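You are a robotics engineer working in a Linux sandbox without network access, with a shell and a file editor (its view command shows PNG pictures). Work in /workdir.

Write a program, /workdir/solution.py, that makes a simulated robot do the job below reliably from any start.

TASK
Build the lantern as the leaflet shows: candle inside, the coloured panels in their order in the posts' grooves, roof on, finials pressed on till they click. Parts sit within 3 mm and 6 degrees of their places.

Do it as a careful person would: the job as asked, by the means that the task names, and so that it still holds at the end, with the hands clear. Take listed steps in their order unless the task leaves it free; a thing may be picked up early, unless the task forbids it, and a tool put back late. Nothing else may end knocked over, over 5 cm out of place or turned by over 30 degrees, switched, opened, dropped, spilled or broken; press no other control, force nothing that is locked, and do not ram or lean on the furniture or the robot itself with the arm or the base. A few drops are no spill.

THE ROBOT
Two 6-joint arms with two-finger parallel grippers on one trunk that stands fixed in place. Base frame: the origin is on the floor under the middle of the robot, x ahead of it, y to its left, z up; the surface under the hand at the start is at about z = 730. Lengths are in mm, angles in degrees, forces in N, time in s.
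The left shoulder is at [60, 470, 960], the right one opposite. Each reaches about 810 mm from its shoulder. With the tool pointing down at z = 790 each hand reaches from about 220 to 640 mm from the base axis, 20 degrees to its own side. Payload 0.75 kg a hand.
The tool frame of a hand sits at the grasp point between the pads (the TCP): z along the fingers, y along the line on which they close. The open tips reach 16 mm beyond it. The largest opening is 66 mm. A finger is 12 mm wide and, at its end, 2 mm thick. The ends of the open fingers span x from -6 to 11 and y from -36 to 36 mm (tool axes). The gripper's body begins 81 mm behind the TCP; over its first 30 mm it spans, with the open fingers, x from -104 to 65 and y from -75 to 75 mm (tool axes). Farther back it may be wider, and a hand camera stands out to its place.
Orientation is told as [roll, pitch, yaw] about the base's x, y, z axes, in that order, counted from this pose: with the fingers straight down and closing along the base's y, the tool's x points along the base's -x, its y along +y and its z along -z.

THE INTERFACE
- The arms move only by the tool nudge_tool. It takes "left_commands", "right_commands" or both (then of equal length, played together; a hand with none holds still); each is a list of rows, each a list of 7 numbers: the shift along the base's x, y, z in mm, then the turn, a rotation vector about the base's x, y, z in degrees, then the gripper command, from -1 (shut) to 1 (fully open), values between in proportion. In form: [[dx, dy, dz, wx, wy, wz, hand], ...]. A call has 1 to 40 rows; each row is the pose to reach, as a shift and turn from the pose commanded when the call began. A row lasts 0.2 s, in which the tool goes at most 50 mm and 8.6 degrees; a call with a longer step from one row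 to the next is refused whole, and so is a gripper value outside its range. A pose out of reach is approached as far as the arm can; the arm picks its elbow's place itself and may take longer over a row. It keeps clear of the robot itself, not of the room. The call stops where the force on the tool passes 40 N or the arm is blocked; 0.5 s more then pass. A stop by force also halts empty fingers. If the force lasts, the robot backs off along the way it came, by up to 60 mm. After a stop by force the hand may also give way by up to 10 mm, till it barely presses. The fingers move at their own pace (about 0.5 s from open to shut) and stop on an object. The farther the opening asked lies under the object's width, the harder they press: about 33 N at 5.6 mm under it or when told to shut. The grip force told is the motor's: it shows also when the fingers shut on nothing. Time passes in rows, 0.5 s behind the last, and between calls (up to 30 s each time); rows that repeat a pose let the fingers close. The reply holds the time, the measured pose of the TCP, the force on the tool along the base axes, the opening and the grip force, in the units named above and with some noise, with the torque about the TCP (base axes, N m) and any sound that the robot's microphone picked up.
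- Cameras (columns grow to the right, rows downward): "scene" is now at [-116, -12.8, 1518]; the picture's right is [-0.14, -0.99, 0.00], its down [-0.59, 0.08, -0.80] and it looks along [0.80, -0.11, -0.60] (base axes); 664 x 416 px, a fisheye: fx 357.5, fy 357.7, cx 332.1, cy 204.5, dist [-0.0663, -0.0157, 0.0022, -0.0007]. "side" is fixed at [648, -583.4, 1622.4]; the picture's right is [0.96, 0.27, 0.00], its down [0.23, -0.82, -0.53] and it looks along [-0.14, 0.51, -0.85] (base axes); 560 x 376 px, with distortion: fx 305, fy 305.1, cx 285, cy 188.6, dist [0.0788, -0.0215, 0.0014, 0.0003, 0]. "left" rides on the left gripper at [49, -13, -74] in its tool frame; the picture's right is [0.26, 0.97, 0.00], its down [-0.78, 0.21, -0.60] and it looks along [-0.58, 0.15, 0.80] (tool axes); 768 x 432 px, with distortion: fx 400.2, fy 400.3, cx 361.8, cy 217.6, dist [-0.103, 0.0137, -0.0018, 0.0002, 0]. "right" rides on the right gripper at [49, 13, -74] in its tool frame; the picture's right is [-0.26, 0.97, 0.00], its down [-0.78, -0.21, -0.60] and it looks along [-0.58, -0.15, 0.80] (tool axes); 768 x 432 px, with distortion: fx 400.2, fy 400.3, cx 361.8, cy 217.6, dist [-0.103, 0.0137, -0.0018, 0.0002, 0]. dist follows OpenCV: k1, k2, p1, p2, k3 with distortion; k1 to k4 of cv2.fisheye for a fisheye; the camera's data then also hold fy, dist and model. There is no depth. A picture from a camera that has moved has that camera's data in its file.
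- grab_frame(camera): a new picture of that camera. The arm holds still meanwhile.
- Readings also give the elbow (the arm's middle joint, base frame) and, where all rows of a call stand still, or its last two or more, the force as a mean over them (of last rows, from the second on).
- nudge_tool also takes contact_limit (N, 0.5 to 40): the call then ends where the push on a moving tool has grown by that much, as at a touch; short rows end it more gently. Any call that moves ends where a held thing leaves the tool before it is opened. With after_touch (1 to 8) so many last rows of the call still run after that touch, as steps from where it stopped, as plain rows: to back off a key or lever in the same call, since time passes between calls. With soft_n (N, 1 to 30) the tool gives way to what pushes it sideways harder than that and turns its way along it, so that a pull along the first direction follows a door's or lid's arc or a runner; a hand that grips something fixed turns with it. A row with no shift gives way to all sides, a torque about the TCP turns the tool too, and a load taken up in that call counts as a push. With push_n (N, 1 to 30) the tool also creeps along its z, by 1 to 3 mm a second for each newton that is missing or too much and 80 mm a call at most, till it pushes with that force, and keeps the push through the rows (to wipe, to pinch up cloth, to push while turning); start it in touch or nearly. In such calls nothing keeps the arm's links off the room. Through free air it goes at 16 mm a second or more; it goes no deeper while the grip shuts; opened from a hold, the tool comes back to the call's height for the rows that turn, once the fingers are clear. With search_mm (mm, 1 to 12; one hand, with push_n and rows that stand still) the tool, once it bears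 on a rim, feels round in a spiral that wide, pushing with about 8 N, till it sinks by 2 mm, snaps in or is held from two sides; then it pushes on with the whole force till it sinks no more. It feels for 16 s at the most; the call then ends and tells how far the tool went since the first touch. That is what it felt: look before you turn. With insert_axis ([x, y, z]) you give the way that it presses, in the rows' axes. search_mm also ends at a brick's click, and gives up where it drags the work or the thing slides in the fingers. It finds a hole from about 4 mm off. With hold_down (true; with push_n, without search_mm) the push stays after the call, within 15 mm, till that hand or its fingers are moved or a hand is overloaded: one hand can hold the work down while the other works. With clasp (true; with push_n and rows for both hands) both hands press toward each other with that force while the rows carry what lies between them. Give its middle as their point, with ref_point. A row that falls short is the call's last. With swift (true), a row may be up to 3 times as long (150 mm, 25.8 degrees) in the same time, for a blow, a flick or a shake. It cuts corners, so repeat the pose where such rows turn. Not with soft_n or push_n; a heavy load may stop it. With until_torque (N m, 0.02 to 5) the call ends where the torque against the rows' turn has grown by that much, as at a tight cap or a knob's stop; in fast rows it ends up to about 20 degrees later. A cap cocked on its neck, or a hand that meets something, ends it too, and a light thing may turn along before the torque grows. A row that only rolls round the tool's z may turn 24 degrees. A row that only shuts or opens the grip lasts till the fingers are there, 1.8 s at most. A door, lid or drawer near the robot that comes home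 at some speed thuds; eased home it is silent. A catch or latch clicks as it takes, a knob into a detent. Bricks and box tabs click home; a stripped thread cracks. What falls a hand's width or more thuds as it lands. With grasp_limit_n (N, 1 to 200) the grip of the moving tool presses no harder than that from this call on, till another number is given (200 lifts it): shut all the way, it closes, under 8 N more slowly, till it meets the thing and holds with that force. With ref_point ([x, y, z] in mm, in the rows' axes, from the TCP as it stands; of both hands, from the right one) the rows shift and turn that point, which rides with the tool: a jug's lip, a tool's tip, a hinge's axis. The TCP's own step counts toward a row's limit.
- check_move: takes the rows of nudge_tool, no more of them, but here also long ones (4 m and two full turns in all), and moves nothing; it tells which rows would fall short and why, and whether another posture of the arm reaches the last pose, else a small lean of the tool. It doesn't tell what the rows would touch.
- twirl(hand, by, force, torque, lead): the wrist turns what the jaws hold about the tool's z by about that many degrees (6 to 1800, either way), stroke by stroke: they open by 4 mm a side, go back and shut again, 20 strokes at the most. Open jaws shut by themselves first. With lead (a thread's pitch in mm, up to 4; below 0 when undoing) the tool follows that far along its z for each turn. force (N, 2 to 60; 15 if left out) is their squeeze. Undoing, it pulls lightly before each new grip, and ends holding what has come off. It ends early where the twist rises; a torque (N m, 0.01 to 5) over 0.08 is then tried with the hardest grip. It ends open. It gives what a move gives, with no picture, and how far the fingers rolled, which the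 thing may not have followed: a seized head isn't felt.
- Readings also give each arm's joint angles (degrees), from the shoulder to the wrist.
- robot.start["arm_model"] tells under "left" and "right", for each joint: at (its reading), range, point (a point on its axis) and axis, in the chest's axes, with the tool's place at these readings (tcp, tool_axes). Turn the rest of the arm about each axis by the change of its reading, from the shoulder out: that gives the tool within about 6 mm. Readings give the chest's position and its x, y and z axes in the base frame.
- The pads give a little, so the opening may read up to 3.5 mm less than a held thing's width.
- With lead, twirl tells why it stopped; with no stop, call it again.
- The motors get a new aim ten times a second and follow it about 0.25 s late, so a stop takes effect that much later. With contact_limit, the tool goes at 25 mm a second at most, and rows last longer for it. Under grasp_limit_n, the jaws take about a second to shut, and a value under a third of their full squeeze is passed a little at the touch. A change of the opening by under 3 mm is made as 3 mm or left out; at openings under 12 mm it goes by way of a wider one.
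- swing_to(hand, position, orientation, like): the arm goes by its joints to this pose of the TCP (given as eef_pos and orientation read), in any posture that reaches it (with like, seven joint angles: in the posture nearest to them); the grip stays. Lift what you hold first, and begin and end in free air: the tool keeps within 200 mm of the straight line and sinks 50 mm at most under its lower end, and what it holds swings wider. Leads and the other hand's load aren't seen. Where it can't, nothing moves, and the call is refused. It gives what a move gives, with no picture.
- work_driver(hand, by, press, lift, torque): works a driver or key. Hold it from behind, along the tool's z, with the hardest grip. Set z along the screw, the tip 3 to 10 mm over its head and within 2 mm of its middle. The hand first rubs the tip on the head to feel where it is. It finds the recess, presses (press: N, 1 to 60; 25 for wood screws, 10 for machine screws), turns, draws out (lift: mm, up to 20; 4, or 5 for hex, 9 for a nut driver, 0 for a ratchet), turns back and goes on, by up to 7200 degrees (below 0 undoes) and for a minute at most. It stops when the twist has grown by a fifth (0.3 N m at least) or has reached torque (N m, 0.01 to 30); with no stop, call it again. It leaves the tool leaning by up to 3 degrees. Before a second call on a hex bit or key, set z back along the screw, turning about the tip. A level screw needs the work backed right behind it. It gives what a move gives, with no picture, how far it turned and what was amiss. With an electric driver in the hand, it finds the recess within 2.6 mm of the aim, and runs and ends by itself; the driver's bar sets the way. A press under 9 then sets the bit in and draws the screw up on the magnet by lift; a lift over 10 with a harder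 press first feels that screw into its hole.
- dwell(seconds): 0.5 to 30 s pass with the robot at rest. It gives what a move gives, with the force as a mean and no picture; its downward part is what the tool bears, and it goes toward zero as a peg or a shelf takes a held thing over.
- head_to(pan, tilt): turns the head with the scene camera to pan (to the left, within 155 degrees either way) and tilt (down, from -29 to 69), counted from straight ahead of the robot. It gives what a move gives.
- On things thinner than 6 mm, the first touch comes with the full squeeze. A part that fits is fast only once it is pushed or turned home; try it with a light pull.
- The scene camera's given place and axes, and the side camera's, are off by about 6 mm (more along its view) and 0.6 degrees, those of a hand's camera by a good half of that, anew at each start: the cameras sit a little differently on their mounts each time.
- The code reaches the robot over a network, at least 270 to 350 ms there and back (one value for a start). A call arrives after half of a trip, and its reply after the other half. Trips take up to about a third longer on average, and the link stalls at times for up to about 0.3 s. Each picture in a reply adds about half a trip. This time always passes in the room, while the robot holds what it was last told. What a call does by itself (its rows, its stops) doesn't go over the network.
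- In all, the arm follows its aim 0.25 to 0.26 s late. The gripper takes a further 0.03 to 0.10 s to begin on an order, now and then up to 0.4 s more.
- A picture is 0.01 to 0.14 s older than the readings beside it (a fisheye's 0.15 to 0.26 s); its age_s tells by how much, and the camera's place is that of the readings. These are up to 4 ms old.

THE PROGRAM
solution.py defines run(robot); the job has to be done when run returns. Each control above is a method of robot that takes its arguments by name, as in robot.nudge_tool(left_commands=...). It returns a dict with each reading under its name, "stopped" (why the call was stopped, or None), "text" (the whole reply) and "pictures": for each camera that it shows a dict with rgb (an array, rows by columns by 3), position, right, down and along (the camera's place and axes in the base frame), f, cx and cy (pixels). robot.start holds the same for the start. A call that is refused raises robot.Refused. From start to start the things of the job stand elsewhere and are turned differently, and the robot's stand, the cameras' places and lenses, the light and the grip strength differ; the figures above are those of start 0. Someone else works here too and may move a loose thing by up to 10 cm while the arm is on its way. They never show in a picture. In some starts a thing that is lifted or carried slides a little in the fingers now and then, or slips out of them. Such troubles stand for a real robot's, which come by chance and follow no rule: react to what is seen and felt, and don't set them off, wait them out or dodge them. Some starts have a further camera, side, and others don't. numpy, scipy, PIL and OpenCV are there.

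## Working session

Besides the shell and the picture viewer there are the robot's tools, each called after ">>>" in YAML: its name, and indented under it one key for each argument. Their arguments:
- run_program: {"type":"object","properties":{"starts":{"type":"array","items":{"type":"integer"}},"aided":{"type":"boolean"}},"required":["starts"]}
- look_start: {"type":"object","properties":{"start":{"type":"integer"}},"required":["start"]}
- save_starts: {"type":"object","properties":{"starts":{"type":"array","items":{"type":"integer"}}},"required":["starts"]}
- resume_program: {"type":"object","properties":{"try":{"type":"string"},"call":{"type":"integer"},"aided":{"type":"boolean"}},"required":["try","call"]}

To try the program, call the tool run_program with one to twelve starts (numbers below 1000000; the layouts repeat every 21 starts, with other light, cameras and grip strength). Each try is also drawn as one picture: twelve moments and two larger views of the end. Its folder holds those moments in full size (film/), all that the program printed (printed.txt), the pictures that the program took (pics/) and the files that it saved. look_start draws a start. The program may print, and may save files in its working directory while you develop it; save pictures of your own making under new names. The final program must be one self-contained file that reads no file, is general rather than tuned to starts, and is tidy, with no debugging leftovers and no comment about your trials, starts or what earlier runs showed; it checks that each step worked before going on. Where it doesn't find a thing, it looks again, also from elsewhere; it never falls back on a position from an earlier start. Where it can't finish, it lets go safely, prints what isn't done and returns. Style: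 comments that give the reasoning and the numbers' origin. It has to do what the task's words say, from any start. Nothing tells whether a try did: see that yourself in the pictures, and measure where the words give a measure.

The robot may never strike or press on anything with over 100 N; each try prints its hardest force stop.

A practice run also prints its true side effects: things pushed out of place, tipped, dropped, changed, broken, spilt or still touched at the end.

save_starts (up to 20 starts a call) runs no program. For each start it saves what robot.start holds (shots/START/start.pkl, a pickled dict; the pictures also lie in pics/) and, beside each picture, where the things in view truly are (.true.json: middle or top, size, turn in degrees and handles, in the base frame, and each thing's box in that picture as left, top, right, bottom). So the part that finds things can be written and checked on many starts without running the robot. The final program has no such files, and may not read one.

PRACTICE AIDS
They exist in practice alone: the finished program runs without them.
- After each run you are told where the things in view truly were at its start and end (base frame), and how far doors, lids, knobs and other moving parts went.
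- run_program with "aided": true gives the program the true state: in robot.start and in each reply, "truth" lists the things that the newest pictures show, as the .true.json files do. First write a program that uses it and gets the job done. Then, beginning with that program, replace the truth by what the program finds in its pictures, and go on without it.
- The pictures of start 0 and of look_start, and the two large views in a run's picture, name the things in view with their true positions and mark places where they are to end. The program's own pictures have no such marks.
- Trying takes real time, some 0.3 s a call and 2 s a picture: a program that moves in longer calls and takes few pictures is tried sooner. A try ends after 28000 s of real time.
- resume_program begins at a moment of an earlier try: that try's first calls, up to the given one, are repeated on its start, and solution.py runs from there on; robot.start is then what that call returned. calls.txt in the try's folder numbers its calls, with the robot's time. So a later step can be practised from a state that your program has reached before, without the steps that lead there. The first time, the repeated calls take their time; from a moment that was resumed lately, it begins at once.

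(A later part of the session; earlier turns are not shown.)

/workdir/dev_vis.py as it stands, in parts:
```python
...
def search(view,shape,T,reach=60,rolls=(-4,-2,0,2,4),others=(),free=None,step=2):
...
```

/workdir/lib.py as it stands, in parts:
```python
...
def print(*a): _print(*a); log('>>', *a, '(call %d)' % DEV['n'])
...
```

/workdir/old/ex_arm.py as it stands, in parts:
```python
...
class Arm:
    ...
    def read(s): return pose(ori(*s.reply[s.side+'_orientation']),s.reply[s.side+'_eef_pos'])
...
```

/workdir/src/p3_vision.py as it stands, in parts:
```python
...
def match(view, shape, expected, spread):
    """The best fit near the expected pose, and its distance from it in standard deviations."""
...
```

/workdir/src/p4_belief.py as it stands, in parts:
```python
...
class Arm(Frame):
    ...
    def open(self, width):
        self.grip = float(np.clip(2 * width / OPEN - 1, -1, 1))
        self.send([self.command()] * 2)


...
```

```bash
cd /workdir && cat src/p2_shapes.py; cat dev.py
```

```text
# ---------------------------------------------------------------------------
# Shapes. Sizes come from fitting these models to close pictures of the parts.
# ---------------------------------------------------------------------------

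WOOD, BRASS, WHITE, RED, GREEN, BLUE, PLAIN = range(7)


def between(a, b, step):
    """Evenly spaced values or points from a to b, half a step off both ends."""
    a, b = np.asarray(a, float), np.asarray(b, float)
    n = max(1, round(norm(b - a) / step))
    return a + np.multiply.outer((np.arange(n) + 0.5) / n, b - a)


def circle(n):
    a = np.arange(n) * 2 * np.pi / n
    return np.c_[np.cos(a), np.sin(a), np.zeros(n)]


def square(half, x=0, y=0):
    return [(x - half, y - half), (x + half, y - half), (x + half, y + half), (x - half, y + half)]


class Shape:
    """Edges to fit, and painted convex lumps that hide and collide, with points on their skin.

    step is the points' spacing; paint is the one by which the thing is best told in a picture."""

    def __init__(self, step, paint=WOOD):
        self.step, self.paint = step, paint
        self.edges, self.cones, self.bends, self.solids, self.lumps = [], [], [], [], []
        self.skin, self.corners = np.zeros((0, 3)), np.zeros((0, 3))

    def line(self, a, b):
        points = between(a, b, self.step)
        self.edges.append((points, np.tile(unit(np.subtract(b, a)), (len(points), 1))))
        return self

    def loop(self, outline, z):
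        for a, b in zip(outline, outline[1:] + outline[:1]):
            self.line((*a, z), (*b, z))
        return self

    def prism(self, outline, z0, z1):
        for corner in outline:
            self.line((*corner, z0), (*corner, z1))
        return self.loop(outline, z0).loop(outline, z1)

    def ring(self, r, z, x=0, y=0):
        for arc in np.split(circle(4 * max(3, round(1.5 * r / self.step))), 4):
            self.edges.append((r * arc + (x, y, z), np.cross((0, 0, 1), arc)))
        return self

    def solid(self, corners, paint):
        self.solids.append(np.unique(ConvexHull(corners).equations.round(5), axis=0))
        self.lumps.append((corners, paint))
        self.corners = np.vstack([self.corners, corners])
        return self

    def coat(self, points):
        self.skin = np.vstack([self.skin, points])

    def box(self, xs, ys, zs, paint):
        spans = xs, ys, zs
        for k in range(3):
            rows = [span if j == k else between(*span, 4 * self.step) for j, span in enumerate(spans)]
            self.coat(list(itertools.product(*rows)))
        return self.solid(list(itertools.product(*spans)), paint)

    def lathe(self, profile, paint, rings=()):
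        """A body of revolution from (radius, height) pairs; those numbered in rings are sharp."""
        for (r0, z0), (r1, z1) in zip(profile, profile[1:]):
            for r, z in between((r0, z0), (r1, z1), 2.5 * self.step):
                self.coat(r * circle(max(4, round(2.5 * r / self.step))) + (0, 0, z))
            if z1 != z0:
                self.cones.append((r0, z0, r1, z1))
                self.solid(np.vstack([r0 * circle(20) + (0, 0, z0), r1 * circle(20) + (0, 0, z1)]), paint)
        for k, (r, z) in enumerate(profile):
            if k in rings:
                self.ring(r, z)
            elif 0 < k < len(profile) - 1:
                self.bends.append((r, z, circle(max(12, round(6 * r / self.step))), np.diff(profile[k - 1:k + 2], axis=0)))
        return self

    def outline(self, eye):
        """Points on the edges and on the round bodies' contours as seen from eye,
        with their directions and the number of the edge that each belongs to."""
        edges = list(self.edges)
        for r0, z0, r1, z1 in self.cones:
            cos = (r0 + (r1 - r0) * (eye[2] - z0) / (z1 - z0)) / (norm(eye[:2]) + 1e-9)
            for side in (1, -1) if abs(cos) < 1 else ():
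                a = heading(eye) * DEG + side * np.arccos(cos)
                ends = [np.array([r * np.cos(a), r * np.sin(a), z]) for r, z in ((r0, z0), (r1, z1))]
                points = between(*ends, self.step)
                edges.append((points, np.tile(unit(ends[1] - ends[0]), (len(points), 1))))
        for r, z, round_, slopes in self.bends:
            # The contour runs along a bend where one of its two sides faces the eye and the other doesn't.
            below, above = (dz * (round_ @ eye - r) - dr * (eye[2] - z) for dr, dz in slopes)
            edges += [(r * arc + (0, 0, z), np.cross((0, 0, 1), arc)) for arc in np.array_split(round_[below * above < 0], 2)]
        points, directions = zip(*edges)
        return np.vstack(points), np.vstack(directions), np.repeat(np.arange(len(edges)), [len(p) for p in points])

    def hides(self, eye, points):
        """Whether the line from each point to the eye passes through a solid."""
        out, points = np.zeros(len(points), bool), points.T.copy()
        for planes in self.solids:
            at_eye = planes[:, :3] @ eye[:, None] + planes[:, 3:]
            if at_eye.max() < 0:
                continue   # the camera's own housing
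            at_point = planes[:, :3] @ points + planes[:, 3:]
            fall = at_point - at_eye
            # The solids are shrunk a little, so that they don't hide their own edges.
            t = (at_point + 0.15) / np.where(fall == 0, -1e-9, fall)
            out |= np.where(fall > 0, t, 0).max(0, initial=0) < np.where(fall > 0, 1, t).min(0, initial=1)
        return out

    def distance(self, points, far=60):
        """How far the nearest of the points lies outside the solids (a lower bound, far at most)."""
        near = points[((points > self.corners.min(0) - far) & (points < self.corners.max(0) + far)).all(1)]
        return min((s[:, :3] @ near.T + s[:, 3:]).max(0).min(initial=far) for s in self.solids)

    def add(self, other, T):
        """Take in the lumps of another shape at T, and every second point of its sharp edges."""
        self.edges += [(apply(T, points[::2]), directions[::2] @ T[:3, :3].T) for points, directions in other.edges]
        for corners, paint in other.lumps:
            self.solid(apply(T, corners), paint)

    def middle(self):
        return (self.corners.min(0) + self.corners.max(0)) / 2

    def cloud(self):
        return np.vstack([self.skin, self.corners[::2]] + [points[::3] for points, _ in self.edges])


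BASE_TOP = 22         # the base's upper face above its underside
PITCH = 50            # sockets, pins and the roof's holes lie this far from the middle, both ways
HOLDER_TOP = 30.7
TENON = 13            # a post's tenon; the post's frame sits at its shoulder
POST_TOP = 114.2      # the shoulder to the face that bears the roof
PIN_TOP = 133.6
PANEL_HALF, PANEL_TOP = 45, 113
ROOF_PLATE = 8


def base_shape():
    shape = Shape(3).prism(square(73.8), 0.9, 7.9).prism(square(66.85), 7.9, BASE_TOP).ring(14, BASE_TOP)
    shape.box((-73.8, 73.8), (-73.8, 73.8), (0.9, 7.9), WOOD).box((-66.85, 66.85), (-66.85, 66.85), (7.9, BASE_TOP), WOOD)
    shape.step = 2
    for x, y in square(PITCH):
        shape.loop(square(5.6, x, y), BASE_TOP)
    return shape


def holder_shape():
    shape = Shape(2, BRASS).lathe([(11.7, 0), (13, 4), (13, 17.6)], BRASS, [0])
    return shape.lathe([(24, 17.6), (24, HOLDER_TOP), (0, HOLDER_TOP)], BRASS, [0, 1]).ring(21.3, HOLDER_TOP)


def candle_shape():
    """Only its top shows white; its side takes on the colour of what it stands on."""
    shape = Shape(2, WHITE).lathe([(19, 0), (19, 18), (6, 18)], PLAIN, [0, 1])
    shape.solid(np.vstack([18 * circle(20) + (0, 0, z) for z in (17, 18)]), WHITE)
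    return shape.lathe([(2.4, 18), (4.5, 24.4), (0.7, 36)], BRASS)


def post_shape():
    """Its two grooves face +x and +y."""
    g, d = 3, 4
    shape = Shape(2.5).prism([(-9, -9), (9, -9), (9, -g), (d, -g), (d, g), (9, g), (9, 9),
                              (g, 9), (g, d), (-g, d), (-g, 9), (-9, 9)], 0, POST_TOP)
    for xs, ys in ((-9, d), (-9, d)), ((-9, 9), (-9, -g)), ((-9, -g), (-9, 9)), ((g, 9), (g, 9)):
        shape.box(xs, ys, (0, POST_TOP), WOOD)
    shape.step = 1.5
    shape.prism(square(4.9), -TENON, 0).box((-4.9, 4.9), (-4.9, 4.9), (-TENON, 0), WOOD)
    shape.step = 1
    return shape.lathe([(3, POST_TOP), (3, PIN_TOP - 4), (1.4, PIN_TOP)], BRASS, [0, 2])


def panel_shape(paint):
    """Its width runs along x."""
    w, frame = PANEL_HALF, 11
    shape = Shape(2.5, paint).prism([(-w, -2), (w, -2), (w, 2), (-w, 2)], 0, PANEL_TOP)
    for xs, zs, colour in (((-w, frame - w), (0, PANEL_TOP), WOOD), ((w - frame, w), (0, PANEL_TOP), WOOD),
                           ((-w, w), (PANEL_TOP - frame, PANEL_TOP), WOOD), ((-w, w), (0, frame), WOOD),
                           ((frame - w, w - frame), (frame, PANEL_TOP - frame), paint)):
        shape.box(xs, (-2, 2), zs, colour)
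    for y in -2, 2:
        pane = [(frame - w, y, frame), (w - frame, y, frame), (w - frame, y, PANEL_TOP - frame), (frame - w, y, PANEL_TOP - frame)]
        for a, b in zip(pane, pane[1:] + pane[:1]):
            shape.line(a, b)
    return shape


def roof_shape():
    shape = Shape(3, BRASS).prism(square(69), 0, ROOF_PLATE).box((-69, 69), (-69, 69), (0, ROOF_PLATE), WOOD)
    shape.lathe([(33.7, ROOF_PLATE), (36.7, 17), (27.5, 31), (18, 40), (7.2, 45), (7.2, 48)], BRASS, [0])
    shape.step = 1.5
    for x, y in square(PITCH):
        shape.ring(4, ROOF_PLATE, x, y).ring(4, 0, x, y)
    return shape.lathe([(11, 48), (11, 59.5), (0, 59.5)], BRASS, [0, 1])


def finial_shape():
    return Shape(1.3, BRASS).lathe([(7.8, 0), (7.8, 10), (9, 16), (7, 20.3), (2.3, 25.4), (1, 31)], BRASS, [0])


def finger_edges(opening):
    """The edges of both fingers that their own camera sees, in the tool's frame."""
    shape = Shape(1.2)
    for s in 1, -1:
        y = s * (opening / 2 + 0.4)
        shape.line((7.5, y, 17), (-2.5, y, 17)).line((-2.5, y, 17), (-14.7, y + s * 3.25, -19))
        shape.line((7.5, y + s * 2.5, 17), (12.2, y + s * 11.3, -5))
    return shape


@functools.cache
def hand_shape(opening):
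    """Fingers, gripper and wrist in the tool's frame, traced from the other hand's pictures."""
    shape = Shape(3)
    # Each finger's wedge, knuckle and root, as cross-sections: x, y outward from the pad, z.
    pieces = ([((-3.5, 8.5), (-0.2, 3.8), 18), ((-30, 23), (5, 31), -50)],
              [((12, 21), (6, 36), -36), ((8, 31), (7, 42), -44), ((8, 31), (7, 42), -58)],
              [((-30, 24), (5, 42), -50), ((-24, 24), (5, 42), -81)])
    for s, sections in itertools.product((1, -1), pieces):
        corners = [(x, s * (opening / 2 + y), z) for xs, ys, z in sections for x in xs for y in ys]
        shape.solid(corners, PLAIN).coat(corners)
    shape.box((-32, 32), (-75, 75), (-128, -81), PLAIN).box((-42, 42), (-42, 42), (-225, -128), PLAIN)
    return shape.box((-107, -32), (-24, 24), (-145, -92), PLAIN).box((34, 66), (-26, 26), (-100, -62), PLAIN)


# ===== development hooks (not part of the final program) =====
import pickle, time, traceback, re, io, sys
np.set_printoptions(suppress=True, linewidth=200, precision=2)
DEV = dict(calls=[], pics=[], marks=[], truth={}, n=0, lines=[], job=None, shapes={}, keep=[])
def log(*a): DEV['lines'].append(' '.join(map(str, a)))
_print = print
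def print(*a): _print(*a); log('>>', *a, '(call %d)' % DEV['n'])
def strip(r): return {k: v for k, v in r.items() if k not in ('pictures', 'text', 'arm_model')}
class Recorder:
    def __init__(s, robot):
        s._r = robot; s.start = robot.start; s.Refused = robot.Refused; s.note(robot.start)
    def note(s, r):
        if r.get('truth'): DEV['truth'] = r['truth']
    def __getattr__(s, name):
        def call(**kw):
            DEV['n'] += 1
            if DEV['n'] > DEV.get('limit', 2600): raise SystemExit('watchdog')
            r = getattr(s._r, name)(**kw); s.note(r)
            DEV['calls'].append(dict(n=DEV['n'], name=name, kw=kw, r=strip(r)))
            if name == 'grab_frame': DEV['raw'] = r['pictures'][kw['camera']]; DEV['rawtruth'] = r.get('truth')
            if r.get('heard') or r.get('stopped'): log('   [call %d]' % DEV['n'], 'heard', r.get('heard'), 'stopped', r.get('stopped'))
            return r
        return call
KINDS = 'BASE HOLDER CANDLE POST PANEL ROOF FINIAL ASTRIDE'.split()
SPOTS = np.array(list(itertools.product(range(DECK_FRONT, FAR, 4), range(-560, 420, 4), [0.0])))
class _Pk(pickle.Pickler):
    def persistent_id(s, o):
        if isinstance(o, Recorder): return 'robot'
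        if isinstance(o, np.ndarray) and o.ndim == 3 and o.dtype == np.uint8: return 'rgb'
        if isinstance(o, type) and globals().get(o.__name__) is o and o.__module__ == Rig.__module__: return ('class', o.__name__)
        if isinstance(o, np.ndarray) and o.ndim == 2 and len(o) > 9000 and o.shape[1] == 3: return 'spots'
        if isinstance(o, Shape): return ('shape', DEV['shapes'].get(id(o)))
        if isinstance(o, Kind): return ('kind', [k for k in KINDS if globals()[k] is o][0])
class _Un(pickle.Unpickler):
    def persistent_load(s, k):
        if k == 'robot': return s.robot
        if k == 'rgb': return None
        if k == 'spots': return SPOTS
        return None if k[1] is None else eval(re.sub(r'post_shape.*', 'post_shape()', k[1]))
    def find_class(s, m, n): return globals()[n] if n in globals() and not m.startswith(('numpy', 'builtins', 'collections')) else super().find_class(m, n)
for _n in [n for n in list(globals()) if n.endswith('_shape') and n != 'hand_shape']:
    @functools.lru_cache(None)
    def _w(*a, _f=globals()[_n], _n=_n, **k):
        s = _f(*a, **k); DEV['shapes'][id(s)] = '%s(*%r, **%r)' % (_n, a, k); DEV['keep'].append(s); return s
    globals()[_n] = _w
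def freeze(o):
    import zlib; f = io.BytesIO(); _Pk(f).dump(o); return zlib.compress(f.getvalue(), 1)
def thaw(b, robot=None):
    import zlib; u = _Un(io.BytesIO(zlib.decompress(b) if b[:1] == b'x' else b)); u.robot = robot; return u.load()
def _hook():
    see, match0 = Rig.measure, match
    def logged(self, v):
        if hasattr(v, 'log') or DEV.get('raw') is None: return v
        raw = DEV['raw']
        v.log = dict(n=DEV['n'], i=len(DEV['pics']), state=freeze(self), png=cv2.imencode('.png', raw['rgb'])[1], meta={k: x for k, x in raw.items() if k != 'rgb'}, fits=[], truth=DEV.get('rawtruth'),
                     cam=[n for n, c in (('left', self.left.camera), ('right', self.right.camera)) if c is v.camera] or ['scene'])
        DEV['pics'].append(v.log); return v
    for n in 'picture', 'overview': setattr(Rig, n, lambda self, *a, _f=getattr(Rig, n), **k: logged(self, _f(self, *a, **k)))
    def match2(view, shape, expected, spread, *a, **k):
        t = time.process_time(); r = match0(view, shape, expected, spread, *a, **k)
        DEV['last'] = dict(expected=expected, spread=spread, T=r[0], info=r[1], found=r[2], surprise=r[3], more=r[4:], dt=time.process_time() - t,
            uv0=view.pixels(apply(expected, view.edges(shape, expected)[0])).astype(np.float32), uv=view.pixels(apply(r[0], view.edges(shape, r[0])[0])).astype(np.float32))
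        return r
    def see2(self, view, frame, *a, **k):
        logged(self, view); DEV['last'] = None; r = see(self, view, frame, *a, **k); d = DEV['last']; name = getattr(frame, 'name', 'whole' if frame is self.whole else 'fingers'); i = view.log['i'] if hasattr(view, 'log') else -1
        if d and hasattr(view, 'log'): view.log['fits'].append(dict(d, name=name, ok=r))
        if d: log('   pic %d %s: %s found %.2f surprise %.1f n %d move %s %s' % (i, name, r, d['found'], d['surprise'], len(d['uv']), untwist(inv(d['expected']) @ d['T']).round(1), np.round(d['more'], 2) if d['more'] else ''))
        else: log('   pic %d %s: not in view' % (i, name))
        return r
    Rig.measure = see2; globals()['match'] = match2
    def reporting(n, f):
        def g(self, *a, **k):
            r = f(self, *a, **k)
            log('  ', n, 'off', offset(self.goal(), self.part.world()).round(1), 'h %.1f a %.1f' % (self.height(), self.aside()), 'F', self.arm.force, 'call', DEV['n']); return r
        return g
    for n in 'look', 'steer', 'rub', 'peck', 'watch': setattr(Fitting, n, reporting(n, getattr(Fitting, n)))
    plan, nxt, holds, press0, grip0 = Job.plan, Job.next_step, Seat.holds, press, grip
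    def plan2(self, parts, seats):
        t = time.process_time(); part, seat, arm, grasp, spin = r = plan(self, parts, seats)
        log('  plan', part.name, part.at().round(), '->', seat.place()[:3, 3].round(), arm.side, 'lean %.0f' % tilt(grasp @ DOWN), 'pads', (grasp @ PADS)[:3, 3].round(), 'yaws', round(heading(-(part.world() @ grasp)[:3, 0])), round(heading(-(seat.place() @ turn(z=spin) @ grasp)[:3, 0])), '%.1fs' % (time.process_time() - t)); return r
    def nxt2(self):
        r = nxt(self); f = getattr(r, 'func', r); text = f.__name__ + ' ' + (self.fitting.part.name if self.fitting else r.args[0][0].name if hasattr(r, 'args') else '') if r else 'done'
        if not DEV['marks'] or DEV['marks'][-1]['n'] != DEV['n']: mark(self, text)
        return r
    def holds2(self, part): log('  RESULT', part.name, np.round(self.error(part), 1)); return holds(self, part)
    def press2(rig, finial):
        n = len(DEV['calls']); press0(rig, finial); C = [c['r'] for c in DEV['calls'][n:] if c['name'] == 'nudge_tool']
        F = [max(c['left_contact_force'][2], c['right_contact_force'][2]) for c in C]; log('  PRESS', np.round(F[-18:]).astype(int), 'clicks', rig.clicks); DEV.setdefault('press', []).append(round(max(F)))
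    def grip2(rig, arm, part, grasp):
        try: grip0(rig, arm, part, grasp)
        finally: log('  grip', arm.opening, rig.reply[arm.side + '_finger_force'], 'call', DEV['n'])
    best0, place0, grooves0 = Search.best, Search.place, read_grooves
    def best2(self, p): r = best0(self, p); DEV['score'] = DEV.get('score', []) + [(p.name, round(float(r[0]), 2))]; return r
    def against(p):
        T = [t for t in DEV['truth'] if t['name'].endswith(p.name)]
        if not T: return p.at().round()
        t = min(T, key=lambda t: norm(p.at()[:2] - t['centre'][:2])); return '%s err %s yaw %.0f true %s tilt %s' % (p.at().round(), (p.at(*p.shape.middle()) - t['centre']).round(), heading(p.world()[:3, 0]), t.get('yaw'), t.get('tilt'))
    def place2(self, parts):
        DEV['score'] = []; lost = [p for p in parts if p.lost]; place0(self, parts)
        for p in lost: log('  SEARCH pic', len(DEV['pics']) - 1, p.name, 'lost' if p.lost else against(p), [s for n, s in DEV['score'] if n == p.name])
    def grooves2(rig, p): grooves0(rig, p); log('  GROOVES', against(p))
    Search.best, Search.place = best2, place2; globals()['read_grooves'] = grooves2
    Job.plan, Job.next_step, Seat.holds = plan2, nxt2, holds2; globals().update(press=press2, grip=grip2)
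_hook()
def mark(job, text):
    f = job.fitting; rest = {k: v for k, v in vars(job).items() if k not in ('seats', 'fitting')}
    state = freeze((rest, [s.part for s in job.seats], f and (f.arm, f.part, job.seats.index(f.seat), f.spin)))
    DEV['marks'].append(dict(n=DEV['n'], text=text, state=state)); log('== call %d t %.0f: %s' % (DEV['n'], job.rig.reply['time'], text))
def revive(m, robot=None):
    rest, parts, f = thaw(m['state'], robot); job = Job.__new__(Job); vars(job).update(rest); job.seats = lantern(job.base)
    for s, p in zip(job.seats, parts): s.part = p
    job.fitting = f and Fitting(job.rig, f[0], f[1], job.seats[f[2]], f[3]); return job
def resume(robot, folder, n):
    job = revive([m for m in pickle.load(open('/workdir/runs/%s/log.pkl' % folder, 'rb'))['marks'] if m['n'] == n][-1], robot)
    DEV['n'] = n; job.rig.reply = robot.start
    for arm in job.rig.arms: arm.refresh()
    return job
FROM = None; _run = run
def run(robot):
    t = time.process_time(); robot = Recorder(robot)
    try:
        if FROM:
            job = resume(robot, *FROM); Job.__init__ = lambda self, robot: vars(self).update(vars(job))
            rest = Rig.rest; Rig.rest = lambda *a: setattr(Rig, 'rest', rest)
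        globals().get('main', _run)(robot)
    except BaseException: text = traceback.format_exc(); log(text); _print(text[-200:])
    pickle.dump({k: DEV[k] for k in ('calls', 'pics', 'marks')}, open('log.pkl', 'wb')); open('dev.txt', 'w').write('\n'.join(DEV['lines']) + '\n')
    _print('cpu %.0f s, %d pictures, last: %s, press %s' % (time.process_time() - t, len(DEV['pics']), DEV['marks'] and DEV['marks'][-1]['text'], DEV.get('press')))
def true_pose(t):
    foot = t['foot_top_z'][0] + (TENON if 'post' in t['name'] else 0)
    return shift(*t['centre'][:2], foot) @ turn(z=(t['yaw'] + 45) % 90 - 45 if 'base' in t['name'] else t['yaw'])
```

```bash
cd /workdir && python3 - <<'E'
import glob,re,collections,numpy as np
D=collections.defaultdict(list)
for f in glob.glob('runs/040_*/dev.txt')+glob.glob('runs/032_*/dev.txt'):
    L=open(f).read().split('\n')
    for i,l in enumerate(L):
        m=re.match(r'  RESULT (\w+)',l)
        if m:
            k=re.search(r'found ([\d.]+)',L[i-1])
            if k: D[m.group(1)].append(float(k.group(1)))
for k,v in D.items(): print(k,len(v),np.percentile(v,[0,5,25,50,100]).round(2))
E
cat src/p3_vision.py; sed -n 1,257p src/p4_belief.py
```

```text
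holder 21 [0.83 0.91 0.95 0.97 0.99]
candle 30 [0.91 0.93 0.96 0.98 1.  ]
post 80 [0.69 0.73 0.76 0.84 0.96]
blue 20 [0.68 0.73 0.8  0.81 0.91]
green 21 [0.72 0.76 0.79 0.82 0.93]
yellow 20 [0.7  0.71 0.76 0.78 0.82]
red 20 [0.76 0.8  0.89 0.91 0.96]
roof 20 [0.71 0.72 0.75 0.76 0.82]
finial 82 [0.64 0.72 0.8  0.88 0.99]
# ---------------------------------------------------------------------------
# Pictures
# ---------------------------------------------------------------------------

# Brightness and two colour differences; the latter are stressed because shading leaves them alone.
CHANNELS = np.array([[1 / 3, 1 / 3, 1 / 3], [2, -2, 0], [0, 1.5, -1.5]], np.float32)
EDGE_NOISE = 0.3   # px: the error of a whole edge's place, however many points lie on it


class View:
    """One picture with its lens."""

    def __init__(self, picture):
        self.rgb = picture["rgb"]
        self.size = np.array(self.rgb.shape[1::-1])
        self.focal = np.array([picture["f"], picture.get("fy", picture["f"])])
        self.centre = np.array([picture["cx"], picture["cy"]])
        self.dist, self.fisheye = np.array(picture["dist"], float), picture["model"] == "fisheye"
        axes = np.stack([picture["right"], picture["down"], picture["along"]], 1)
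        self.told = pose(Rotation.from_matrix(axes).as_matrix(), picture["position"])
        smooth = cv2.GaussianBlur(self.rgb.astype(np.float32), (0, 0), 0.6)
        # The lens blurs light, not grey values, so edges lie right only with the gamma undone.
        self.light = 255 * (smooth / 255) ** 2.2
        self.logs = np.log(smooth + 8) @ CHANNELS.T
        self.cover = []   # (shape, pose in the camera's frame) of all that may hide something
        self.ridges = {}

    def pixels(self, X):
        xy = X[..., :2] / np.maximum(X[..., 2:], 1e-3)
        r2, k = (xy ** 2).sum(-1, keepdims=True), self.dist
        if self.fisheye:
            r = np.sqrt(r2) + 1e-9
            t = np.arctan(r)
            xy = xy / r * t * (1 + t ** 2 * (k[0] + t ** 2 * (k[1] + t ** 2 * (k[2] + t ** 2 * k[3]))))
        else:
            r2 = np.minimum(r2, 2.5)   # the polynomial means nothing far outside the picture
            p = k[[3, 2]]
            xy = xy * (1 + r2 * (k[0] + r2 * (k[1] + r2 * k[4])) + 2 * np.clip(xy, -2, 2) @ p[:, None]) + r2 * p
        return xy * self.focal + self.centre

    def shows(self, shape, T, points):
        """Which points of a shape at T are inside the picture and not hidden."""
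        X = apply(T, points)
        uv = self.pixels(X)
        ok = (X[:, 2] > 15) & (uv > 3).all(1) & (uv < self.size - 4).all(1)
        for other, where in [(shape, T)] + self.cover:
            ok[ok] = ~other.hides(inv(where)[:3, 3], apply(inv(where), X[ok]))
        return ok

    def edges(self, shape, T):
        points, directions, number = shape.outline(inv(T)[:3, 3])
        ok = self.shows(shape, T, points)
        return points[ok], directions[ok], number[ok]

    def project(self, T, points, directions):
        """Edge points' pixels, the edges' normals there, and the pixels' change with a twist of T."""
        X = apply(T, points)
        uv = self.pixels(X)
        G = np.stack([self.pixels(X + 0.01 * T[:3, k]) - uv for k in range(3)], -1) * 100
        along = np.einsum("nij,nj->ni", G, directions)
        normals = along[:, ::-1] * (-1, 1) / (norm(along, axis=1, keepdims=True) + 1e-9)
        return uv, normals, np.concatenate([G, np.cross(points[:, None], G) * DEG], -1)

    def nearest_edges(self, uv, normals, reach):
        """How far along its normal each point has an edge of the picture, and how clear that is (0 to 1)."""
        d = np.arange(-reach - 2, reach + 2.01, 0.5)
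        profile = 0
        for along in range(-2, 3):
            at = (uv + along * normals[:, ::-1] * (1, -1))[:, None] + d[:, None] * normals[:, None]
            profile += cv2.remap(self.light, at.astype(np.float32), None, cv2.INTER_LINEAR,
                                 borderMode=cv2.BORDER_REPLICATE) / 5
        level = 2.2 * profile.mean(1, keepdims=True) + 6
        d, g = d[2:-2], norm((profile[:, 4:] - profile[:, :-4]) / level @ CHANNELS.T, axis=2)
        peak = np.zeros(g.shape, bool)
        peak[:, 1:-1] = (g[:, 1:-1] >= g[:, :-2]) & (g[:, 1:-1] > g[:, 2:])
        i = np.arange(len(g))
        k = np.argmax(peak * np.minimum(g, 0.5) * np.exp(-(d / reach) ** 2), 1).clip(1, len(d) - 2)
        a, b, c = g[i, k - 1], g[i, k], g[i, k + 1]
        clear = peak[i, k] * np.clip((b - 0.04) / 0.12, 0, 1)
        return np.where(clear > 0, d[k] + 0.25 * (a - c) / np.minimum(a - 2 * b + c, -1e-6), 0), clear

    def ridge_maps(self, blur):
        """Edge strength (0 to 1) for eight directions, widened by blur pixels."""
        if blur not in self.ridges:
            if blur:
                maps = [cv2.GaussianBlur(cv2.dilate(m, np.ones((blur + 1, blur + 1))), (0, 0), blur / 2)
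                        for m in self.ridge_maps(0)]
            else:
                gx, gy = (cv2.Sobel(cv2.GaussianBlur(self.logs, (0, 0), 0.8), cv2.CV_32F, *o) / 4 for o in ((1, 0), (0, 1)))
                across = [norm(gx * np.float32(np.cos(a)) + gy * np.float32(np.sin(a)), axis=2) for a in np.arange(8) * np.pi / 8]
                maps = [np.maximum(across[k] - across[k - 4], 0) for k in range(8)]
                maps = [m / (m + 0.1) for m in maps]
            self.ridges[blur] = np.array(maps)
        return self.ridges[blur]

    def sample(self, maps, layers, uv):
        u, v = (np.clip(np.rint(uv[..., k]).astype(int), 0, self.size[k] - 1) for k in (0, 1))
        return maps[layers, v, u]


def thinned(count, most):
    return np.linspace(0, count - 1, min(count, most)).astype(int)


def guesses(view, shape, T, spread):
    """A few poses near T (covariance spread) at which the outline lies on edges of the picture.

    Thousands are drawn, and the best bred on ever sharper edge maps."""
    points, directions, _ = view.edges(shape, T)
    if len(points) < 10:
        return [T]
    some = thinned(len(points), 160)
    uv, normals, G = view.project(T, points[some], directions[some])
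    layers = np.rint(np.arctan2(normals[:, 1], normals[:, 0]) * 8 / np.pi).astype(int) % 8
    root = np.linalg.cholesky(spread)
    _, sway, axes = np.linalg.svd(G.reshape(-1, 6) @ root / np.sqrt(len(uv)), full_matrices=False)
    if sway[0] < 0.7:
        return [T]
    root, dice = root @ axes.T, np.random.default_rng(0)
    moves = (G @ root).reshape(-1, 6).T.astype(np.float32)
    z = 1.4 * dice.standard_normal((int(np.clip(60 * np.prod(1 + sway / 2), 1000, 16000)), 6))
    for blur in (8, 4, 2, 0)[0 if sway[0] > 15 else 1 if sway[0] > 4 else 2:]:
        at = uv + (z.astype(np.float32) @ moves).reshape(len(z), -1, 2)
        score = view.sample(view.ridge_maps(blur), layers, at).mean(1) - 0.002 * (z ** 2).sum(1)
        best, z = [], z[np.argsort(-score)[:1500]]
        while len(z) and len(best) < (40 if blur else 3):
            best.append(z[0])
            z = z[norm((z - z[0]) * sway, axis=1) > 1.5 + blur / 2]
        z = np.repeat(best, 100, 0) + dice.standard_normal((100 * len(best), 6)) * np.minimum(0.5 * blur / sway, 0.7)
    return [T @ twist(root @ z) for z in best]


def mixup(uv, normals):
    """How far an edge may seem off because a parallel one runs within 3.5 px of it."""
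    across, along = (n @ uv.T - (n * uv).sum(1, keepdims=True) for n in (normals, normals[:, ::-1] * (1, -1)))
    beside = (np.abs(across) < 3.5) & (np.abs(along) < 5) & (np.abs(normals @ normals.T) > 0.97)
    return np.abs(across * beside).max(1) / 2


def fit(view, shape, T, expected, spread):
    """Pull the outline at T onto the picture's edges, against the spring of the expected pose.

    Returns the pose, the information that the edges give on it, and the share of them found."""
    spring = block_diag(np.linalg.inv(spread), EDGE_NOISE ** -2)
    for reach in 4, 3, 2, 1.5:
        points, directions, number = view.edges(shape, T)
        if len(points) < 10:
            return T, 0 * spread, 0.0
        uv, normals, G = view.project(T, points, directions)
        gap, clear = view.nearest_edges(uv, normals, reach)
        # A seventh unknown lets the whole outline swell, as bright things do. Without it, a small
        # part's size in the picture would seem to tell its distance far better than it does.
        outward = uv - uv.mean(0)
        J = np.c_[np.einsum("ni,nij->nj", normals, G), (normals * outward).sum(1) / (norm(outward, axis=1) + 1)]
        # The points of one edge err together, so an edge counts as three at most.
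        weight = clear / np.maximum(np.bincount(number)[number] / 3, 2) / (EDGE_NOISE ** 2 + mixup(uv, normals) ** 2)
        stretch, x = np.r_[untwist(inv(expected) @ T), 0], np.zeros(7)
        for width in reach, reach / 2, 0.8, 0.8:
            w = weight / (1 + ((gap - J @ x) / width) ** 2) ** 2
            H = J.T @ (J * w[:, None])
            x = np.linalg.solve(H + spring, J.T @ (w * gap) - spring @ stretch)
        T = T @ twist(x)
    information = H[:6, :6] - np.outer(H[:6, 6], H[:6, 6]) / (H + spring)[6, 6]
    return T, information, float(np.mean(np.minimum(2 * clear, 1) * (np.abs(gap - J @ x) < 0.9)))


def match(view, shape, expected, spread):
    """The best fit near the expected pose, and its distance from it in standard deviations."""
    fits = []
    for guess in guesses(view, shape, expected, spread):
        T, information, found = fit(view, shape, guess, expected, spread)
        x = untwist(inv(expected) @ T)
        fits.append((T, information, found, np.sqrt(x @ np.linalg.solve(spread, x))))
    return max(fits, key=lambda f: f[2] - 0.003 * f[3] ** 2)


# ---------------------------------------------------------------------------
# What is believed about arms, cameras and parts: one Kalman filter over all
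# their errors, so that every picture of a part also calibrates the arm.
# ---------------------------------------------------------------------------

class Belief:
    def __init__(self):
        self.x, self.P = np.zeros(0), np.zeros((0, 0))

    def add(self, sigmas):
        """New unknowns with these standard deviations; returns their numbers."""
        slots = len(self.x) + np.arange(len(sigmas))
        self.x, self.P = np.pad(self.x, (0, len(slots))), np.pad(self.P, (0, len(slots)))
        self.fade(slots, 0, sigmas)
        return slots

    def fade(self, slots, keep, sigmas):
        """Keep a share of what is known about the slots, and add fresh doubt."""
        self.x[slots] *= keep
        self.P[slots] *= keep
        self.P[:, slots] *= keep
        self.P[slots, slots] += np.square(sigmas)

    def relative(self, a, b):
        """The pose of frame b in frame a, its Jacobian over the unknowns, and its covariance."""
        T, J = inv(a.world()) @ b.world(), np.zeros((6, len(self.x)))
        for i in set(a.chain()) | set(b.chain()):
            self.x[i] += 1e-3
            J[:, i] = untwist(inv(T) @ inv(a.world()) @ b.world()) * 1e3
            self.x[i] -= 1e-3
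        return T, J, J @ self.P @ J.T + 1e-6 * np.eye(6)

    def update(self, J, spread, correction, information):
        """Take in a fit that moved a relative pose by correction."""
        PJ = self.P @ J.T
        self.x += PJ @ np.linalg.solve(spread, correction)
        self.P -= PJ @ np.linalg.solve(np.eye(6) + information @ spread, information) @ PJ.T
        self.P = (self.P + self.P.T) / 2


class Frame:
    """A pose on a parent frame (None: the robot's base frame), with an unknown error."""

    def __init__(self, belief, parent=None, nominal=None, sigmas=(0,) * 6):
        self.belief, self.parent = belief, parent
        self.nominal = np.eye(4) if nominal is None else nominal
        self.slots = belief.add(sigmas)

    def local(self):
        return self.nominal @ twist(self.belief.x[self.slots])

    def world(self):
        return self.parent.world() @ self.local() if self.parent else self.local()

    def chain(self):
        return [*self.slots, *(self.parent.chain() if self.parent else ())]

    def put(self, parent, local, sigmas, about=np.eye(4)):
        """Start afresh from this pose on this parent."""
        self.parent, self.nominal = parent, local
        self.belief.fade(self.slots, 0, np.zeros(6))
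        self.doubt(sigmas, about)

    def doubt(self, sigmas, about=np.eye(4)):
        self.belief.P[np.ix_(self.slots, self.slots)] += covariance(sigmas, about)

    def spin(self, angle):
        """Turn the frame about its own z, and keep what is known of its errors."""
        belief, slots, R = self.belief, self.slots, turn(z=angle)
        A = block_diag(R[:3, :3], R[:3, :3])
        belief.x[slots] = belief.x[slots] @ A
        belief.P[:, slots] = belief.P[:, slots] @ A
        belief.P[slots] = A.T @ belief.P[slots]
        self.nominal = self.nominal @ R


# The play of a part in its seat, as standard deviations. Its weight keeps it upright, unless it is pushed.
SEATED, PUSHED = np.array([0.6, 0.6, 0.3, 0.25, 0.25, 2]), np.array([0.6, 0.6, 0.3, 1.3, 1.3, 2])


class Part(Frame):
    def __init__(self, belief, name, kind, shape):
        super().__init__(belief)
        self.name, self.kind, self.shape = name, kind, shape
        self.lost = True
        self.searches = 0     # how often it has been sought
        self.fallen = False   # whether it may lie any way up
        self.guessed = True   # whether its turn is; that of a post doesn't show from afar

    def known(self):
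        """Whether its place is known, and that of the part it sits on."""
        return not (self.lost or isinstance(self.parent, Part) and self.parent.lost)

    def at(self, x=0, y=0, z=0):
        return apply(self.world(), (x, y, z))

    def jostle(self):
        """A touch may have moved it in its seat, though never far from there."""
        self.belief.fade(self.slots, 0.85, np.sqrt(1 - 0.85 ** 2) * PUSHED)

    def right_itself(self):
        self.belief.fade(self.slots[3:5], 0, SEATED[3:5])


# ---------------------------------------------------------------------------
# The arms
# ---------------------------------------------------------------------------

# Half the dead band that friction gives each joint, from slow sweeps to and fro.
# Taken a fifth too small, since too much makes corrections overshoot.
PLAY = np.array([0.14, 0.95, 0.2, 0.04, 0.1, 0.12])
# How the true pose differs from the one read: the joints' zeros, their flex under the
# hand's weight, a fixed rest, and a rest that wanders as the arm moves.
ZEROS, FLEX = (1.5, 1.5, 1.5, 4, 2, 3), (0, 0.3, 0.3, 0.5, 0.5, 0)
FIXED, WANDER = (3, 3, 3, 0.7, 0.7, 0.7), np.array([0.7, 0.7, 0.7, 0.2, 0.2, 0.2])
EYE = np.array([48.5, -12.9, -74])    # the left camera in its tool's frame, from its pictures' data; the right mirrors it
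MOUNT = 3, 3, 3.5, 0.35, 0.35, 0.35   # how far a hand camera may sit off that, as the task gives it
OPEN = 66


class Arm(Frame):
    def __init__(self, rig, side):
        super().__init__(rig.belief, sigmas=(*ZEROS, *FLEX, *FIXED, *WANDER))
        self.rig, self.side, self.sign = rig, side, 1 if side == "left" else -1
        self.q = None
        self.refresh()
        self.aim = self.q.copy()    # the joint angles last commanded
        self.lag = np.zeros(6)      # where each joint stands in its dead band
        self.sag = np.zeros(6)      # how far, beyond that, it hangs off its command in free air
        self.grip = 1.0
        told = View(rig.reply["pictures"][side]).told
        self.camera = Frame(rig.belief, self, pose((inv(self.read) @ told)[:3, :3], EYE * (1, self.sign, 1)), MOUNT)
        # The readings lie a millimetre or two off the camera's data, always the same way in the base frame.
        self.bias = shift(*offset(told, self.read @ self.camera.nominal)[:3])
        self.mounted = False        # whether the camera's place has been measured against the fingers

    def refresh(self, read=None):
        reply, before = self.rig.reply, self.q
        R = Rotation.from_euler("xyz", reply[self.side + "_orientation"], degrees=True).as_matrix()
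        self.read = pose(R, reply[self.side + "_eef_pos"]) @ DOWN if read is None else read
        self.opening, self.force = reply[self.side + "_opening"], np.array(reply[self.side + "_contact_force"])
        self.q = inverse(self.read, self.sign)
        self.levers = jacobian(self.q, self.sign)[2] / 10
        if before is not None:
            self.lag = np.clip(self.lag - (self.q - before), -PLAY, PLAY)   # at rest, joints creep toward their commands
            keep = np.exp(-norm(self.q - before) / 30)
            self.belief.fade(self.slots[18:], keep, WANDER * np.sqrt(1 - keep ** 2))

    def truly(self, q, levers):
        x = self.belief.x[self.slots]
        return moved(forward(q + x[:6] + x[6:12] * levers, self.sign)[0], x[12:18] + x[18:])

    def local(self):
        return self.truly(self.q, self.levers)

    def to_read(self, goal):
        """The pose that will be read when the tool truly is at goal."""
        T = goal
        for _ in range(4):
            q = inverse(T, self.sign)
            T = forward(q, self.sign)[0] @ inv(self.truly(q, jacobian(q, self.sign)[2] / 10)) @ goal
        return T

    def command(self):
        return forward(self.aim, self.sign)[0]

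    def send(self, aims, again=2):
        """Command these poses in turn, in rows that keep under the limits of 50 mm and 8.6 degrees.

        Tells whether all were carried out."""
        poses = [self.command()]
        for T in aims:
            last = poses[-1]
            d = offset(last, T)
            n = int(max(norm(d[:3]) / 45, norm(d[3:]) / 8)) + 1
            poses += [moved(last, d * (k + 1) / n) for k in range(n)]
        for k in range(0, len(poses) - 1, 40):
            rows = [[*map(float, offset(poses[k], T)), self.grip] for T in poses[k + 1:k + 41]]
            self.rig.call("nudge_tool", **{self.side + "_commands": rows})
            self.aim = inverse(poses[k + len(rows)], self.sign)
            if stopped := self.rig.reply["stopped"]:
                self.aim, self.lag = self.q.copy(), np.zeros(6)
                # Fingers that only leaned on a thing are also stopped when it leaves them; they go on.
                harmless = "left the tool" in stopped and not self.rig.borne(self)
                rest = poses[np.argmin([norm(offset(self.read, T)) for T in poses]):]
                return harmless and again > 0 and self.send(rest, again - 1)
            if any("out of reach" in reading for reading in self.rig.reply):   # the call ended at that row
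                self.aim = self.q + self.sag + self.lag
                return False
        return True

    def hang(self):
        """Note the sag, while nothing holds the hand up."""
        self.sag = self.aim - self.q - self.lag

    def drive(self, path, touching=False):
        """Go through these joint angles, one a row, each joint's command leading by its dead band.

        While the hand touches something, the sag last seen in free air is used."""
        if not touching:
            self.hang()
        lag, aims = self.lag, []
        for k, (a, b) in enumerate(zip([self.q] + path, path)):
            lag = np.clip(lag + (b - a) / 0.1 * PLAY, -PLAY, PLAY)
            aims += [a + self.sag + lag] * (k == 0) + [b + self.sag + lag]
        if not self.send([forward(q, self.sign)[0] for q in aims]):
            raise Trouble(f"the {self.side} arm fell short ({self.rig.reply['stopped'] or 'out of reach'})")
        self.lag = lag

    def follow(self, goal, speed=10, touching=False):
        """Go straight to this true pose, speed mm a row."""
        self.drive([inverse(T, self.sign) for T in tween(self.read, self.to_read(goal), speed)], touching)

    def step(self, d):
        """Shift and turn the command by d, and keep track of the dead bands."""
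        q, aim, lag = self.q, self.aim, self.lag
        if self.send(tween(self.command(), moved(self.command(), d), 5)):
            went = self.q - q
            lag = np.clip(lag + self.aim - aim - went, -PLAY, PLAY)
            self.lag = np.where(np.abs(went) > 0.25, np.sign(went) * PLAY, lag)

    def correct(self, error, point=None, slack=0.6):
        """One step that moves a point riding with the tool by error, a few mm or degrees.

        Turns come in jumps of half a degree, so the tool is only turned when it is off by slack."""
        J, at_point = jacobian(self.q, self.sign), jacobian(self.q, self.sign, point)
        for axes in 3, 6:
            d = np.zeros(6)
            for _ in range(150):
                push = self.lag + np.linalg.solve(J, d)
                rest = error - at_point @ (push - np.clip(push, -PLAY, PLAY))
                d[:axes] += 0.5 * rest[:axes]
            if norm(rest[3:]) < slack and norm(rest[:3]) < 0.3:
                break
        self.step(d)

    def settle(self, goal, within=1.0, slack=0.8, tip=np.eye(4), tries=5):
        """Correct by the readings till the frame tip of the tool is at goal."""
        for _ in range(tries):
            error = offset(self.world() @ tip, goal)
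            if norm(error[:3]) < within and norm(error[3:]) < slack:
                return True
            self.correct(error, (self.read @ tip)[:3, 3], slack)
        return False

    def open(self, width):
        self.grip = float(np.clip(2 * width / OPEN - 1, -1, 1))
        self.send([self.command()] * 2)


def tween(A, B, speed):
    """Poses on the straight way after A up to B, about speed mm apart."""
    d = offset(A, B)
    n = int(max(norm(d[:3]), 4 * norm(d[3:])) / speed) + 1
    return [moved(A, d * (k + 1) / n) for k in range(n)]
```

```bash
cd /workdir && grep -l "left the tool" runs/*/dev.txt | head -30; grep -h "left the tool" runs/0[234]*/dev.txt | cut -c1-150 | head -20
```

```text
runs/026_start1/dev.txt
runs/026_start4/dev.txt
runs/026_start5/dev.txt
runs/026_start6/dev.txt
runs/026_start7/dev.txt
runs/026_start8/dev.txt
runs/027_start10/dev.txt
runs/027_start11/dev.txt
runs/027_start12/dev.txt
runs/027_start13/dev.txt
runs/027_start15/dev.txt
runs/027_start16/dev.txt
runs/027_start17/dev.txt
runs/027_start18/dev.txt
runs/027_start19/dev.txt
runs/027_start9/dev.txt
runs/028_start100/dev.txt
runs/029_start106/dev.txt
runs/029_start109/dev.txt
runs/029_start110/dev.txt
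runs/029_start111/dev.txt
runs/029_start112/dev.txt
runs/029_start113/dev.txt
runs/030_start114/dev.txt
runs/030_start115/dev.txt
runs/030_start116/dev.txt
runs/030_start117/dev.txt
runs/030_start119/dev.txt
runs/030_start120/dev.txt
runs/030_start122/dev.txt
   [call 649] heard None stopped stopped in row 3 (left hand): the held thing left the tool; the commanded pose is now the measured one
   [call 705] heard None stopped stopped in row 3 (right hand): the held thing left the tool; the commanded pose is now the measured one
   [call 763] heard None stopped stopped in row 3 (left hand): the held thing left the tool; the commanded pose is now the measured one
   [call 823] heard None stopped stopped in row 5 (right hand): the held thing left the tool; the commanded pose is now the measured one
   [call 816] heard None stopped stopped in row 6 (left hand): the held thing left the tool; the commanded pose is now the measured one
   [call 887] heard None stopped stopped in row 7 (left hand): the held thing left the tool; the commanded pose is now the measured one
   [call 999] heard None stopped stopped in row 6 (right hand): the held thing left the tool; the commanded pose is now the measured one
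   [call 1077] heard None stopped stopped in row 4 (right hand): the held thing left the tool; the commanded pose is now the measured one
   [call 704] heard None stopped stopped in row 6 (left hand): the held thing left the tool; the commanded pose is now the measured one
   [call 780] heard None stopped stopped in row 6 (left hand): the held thing left the tool; the commanded pose is now the measured one
   [call 930] heard None stopped stopped in row 7 (left hand): the held thing left the tool; the commanded pose is now the measured one
   [call 1125] heard None stopped stopped in row 6 (right hand): the held thing left the tool; the commanded pose is now the measured one
   [call 695] heard None stopped stopped in row 5 (left hand): the held thing left the tool; the commanded pose is now the measured one
   [call 754] heard None stopped stopped in row 5 (right hand): the held thing left the tool; the commanded pose is now the measured one
   [call 812] heard None stopped stopped in row 7 (left hand): the held thing left the tool; the commanded pose is now the measured one
   [call 872] heard None stopped stopped in row 7 (right hand): the held thing left the tool; the commanded pose is now the measured one
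   [call 716] heard None stopped stopped in row 5 (left hand): the held thing left the tool; the commanded pose is now the measured one
   [call 773] heard None stopped stopped in row 6 (right hand): the held thing left the tool; the commanded pose is now the measured one
   [call 884] heard None stopped stopped in row 7 (right hand): the held thing left the tool; the commanded pose is now the measured one
   [call 807] heard None stopped stopped in row 5 (left hand): the held thing left the tool; the commanded pose is now the measured one
```

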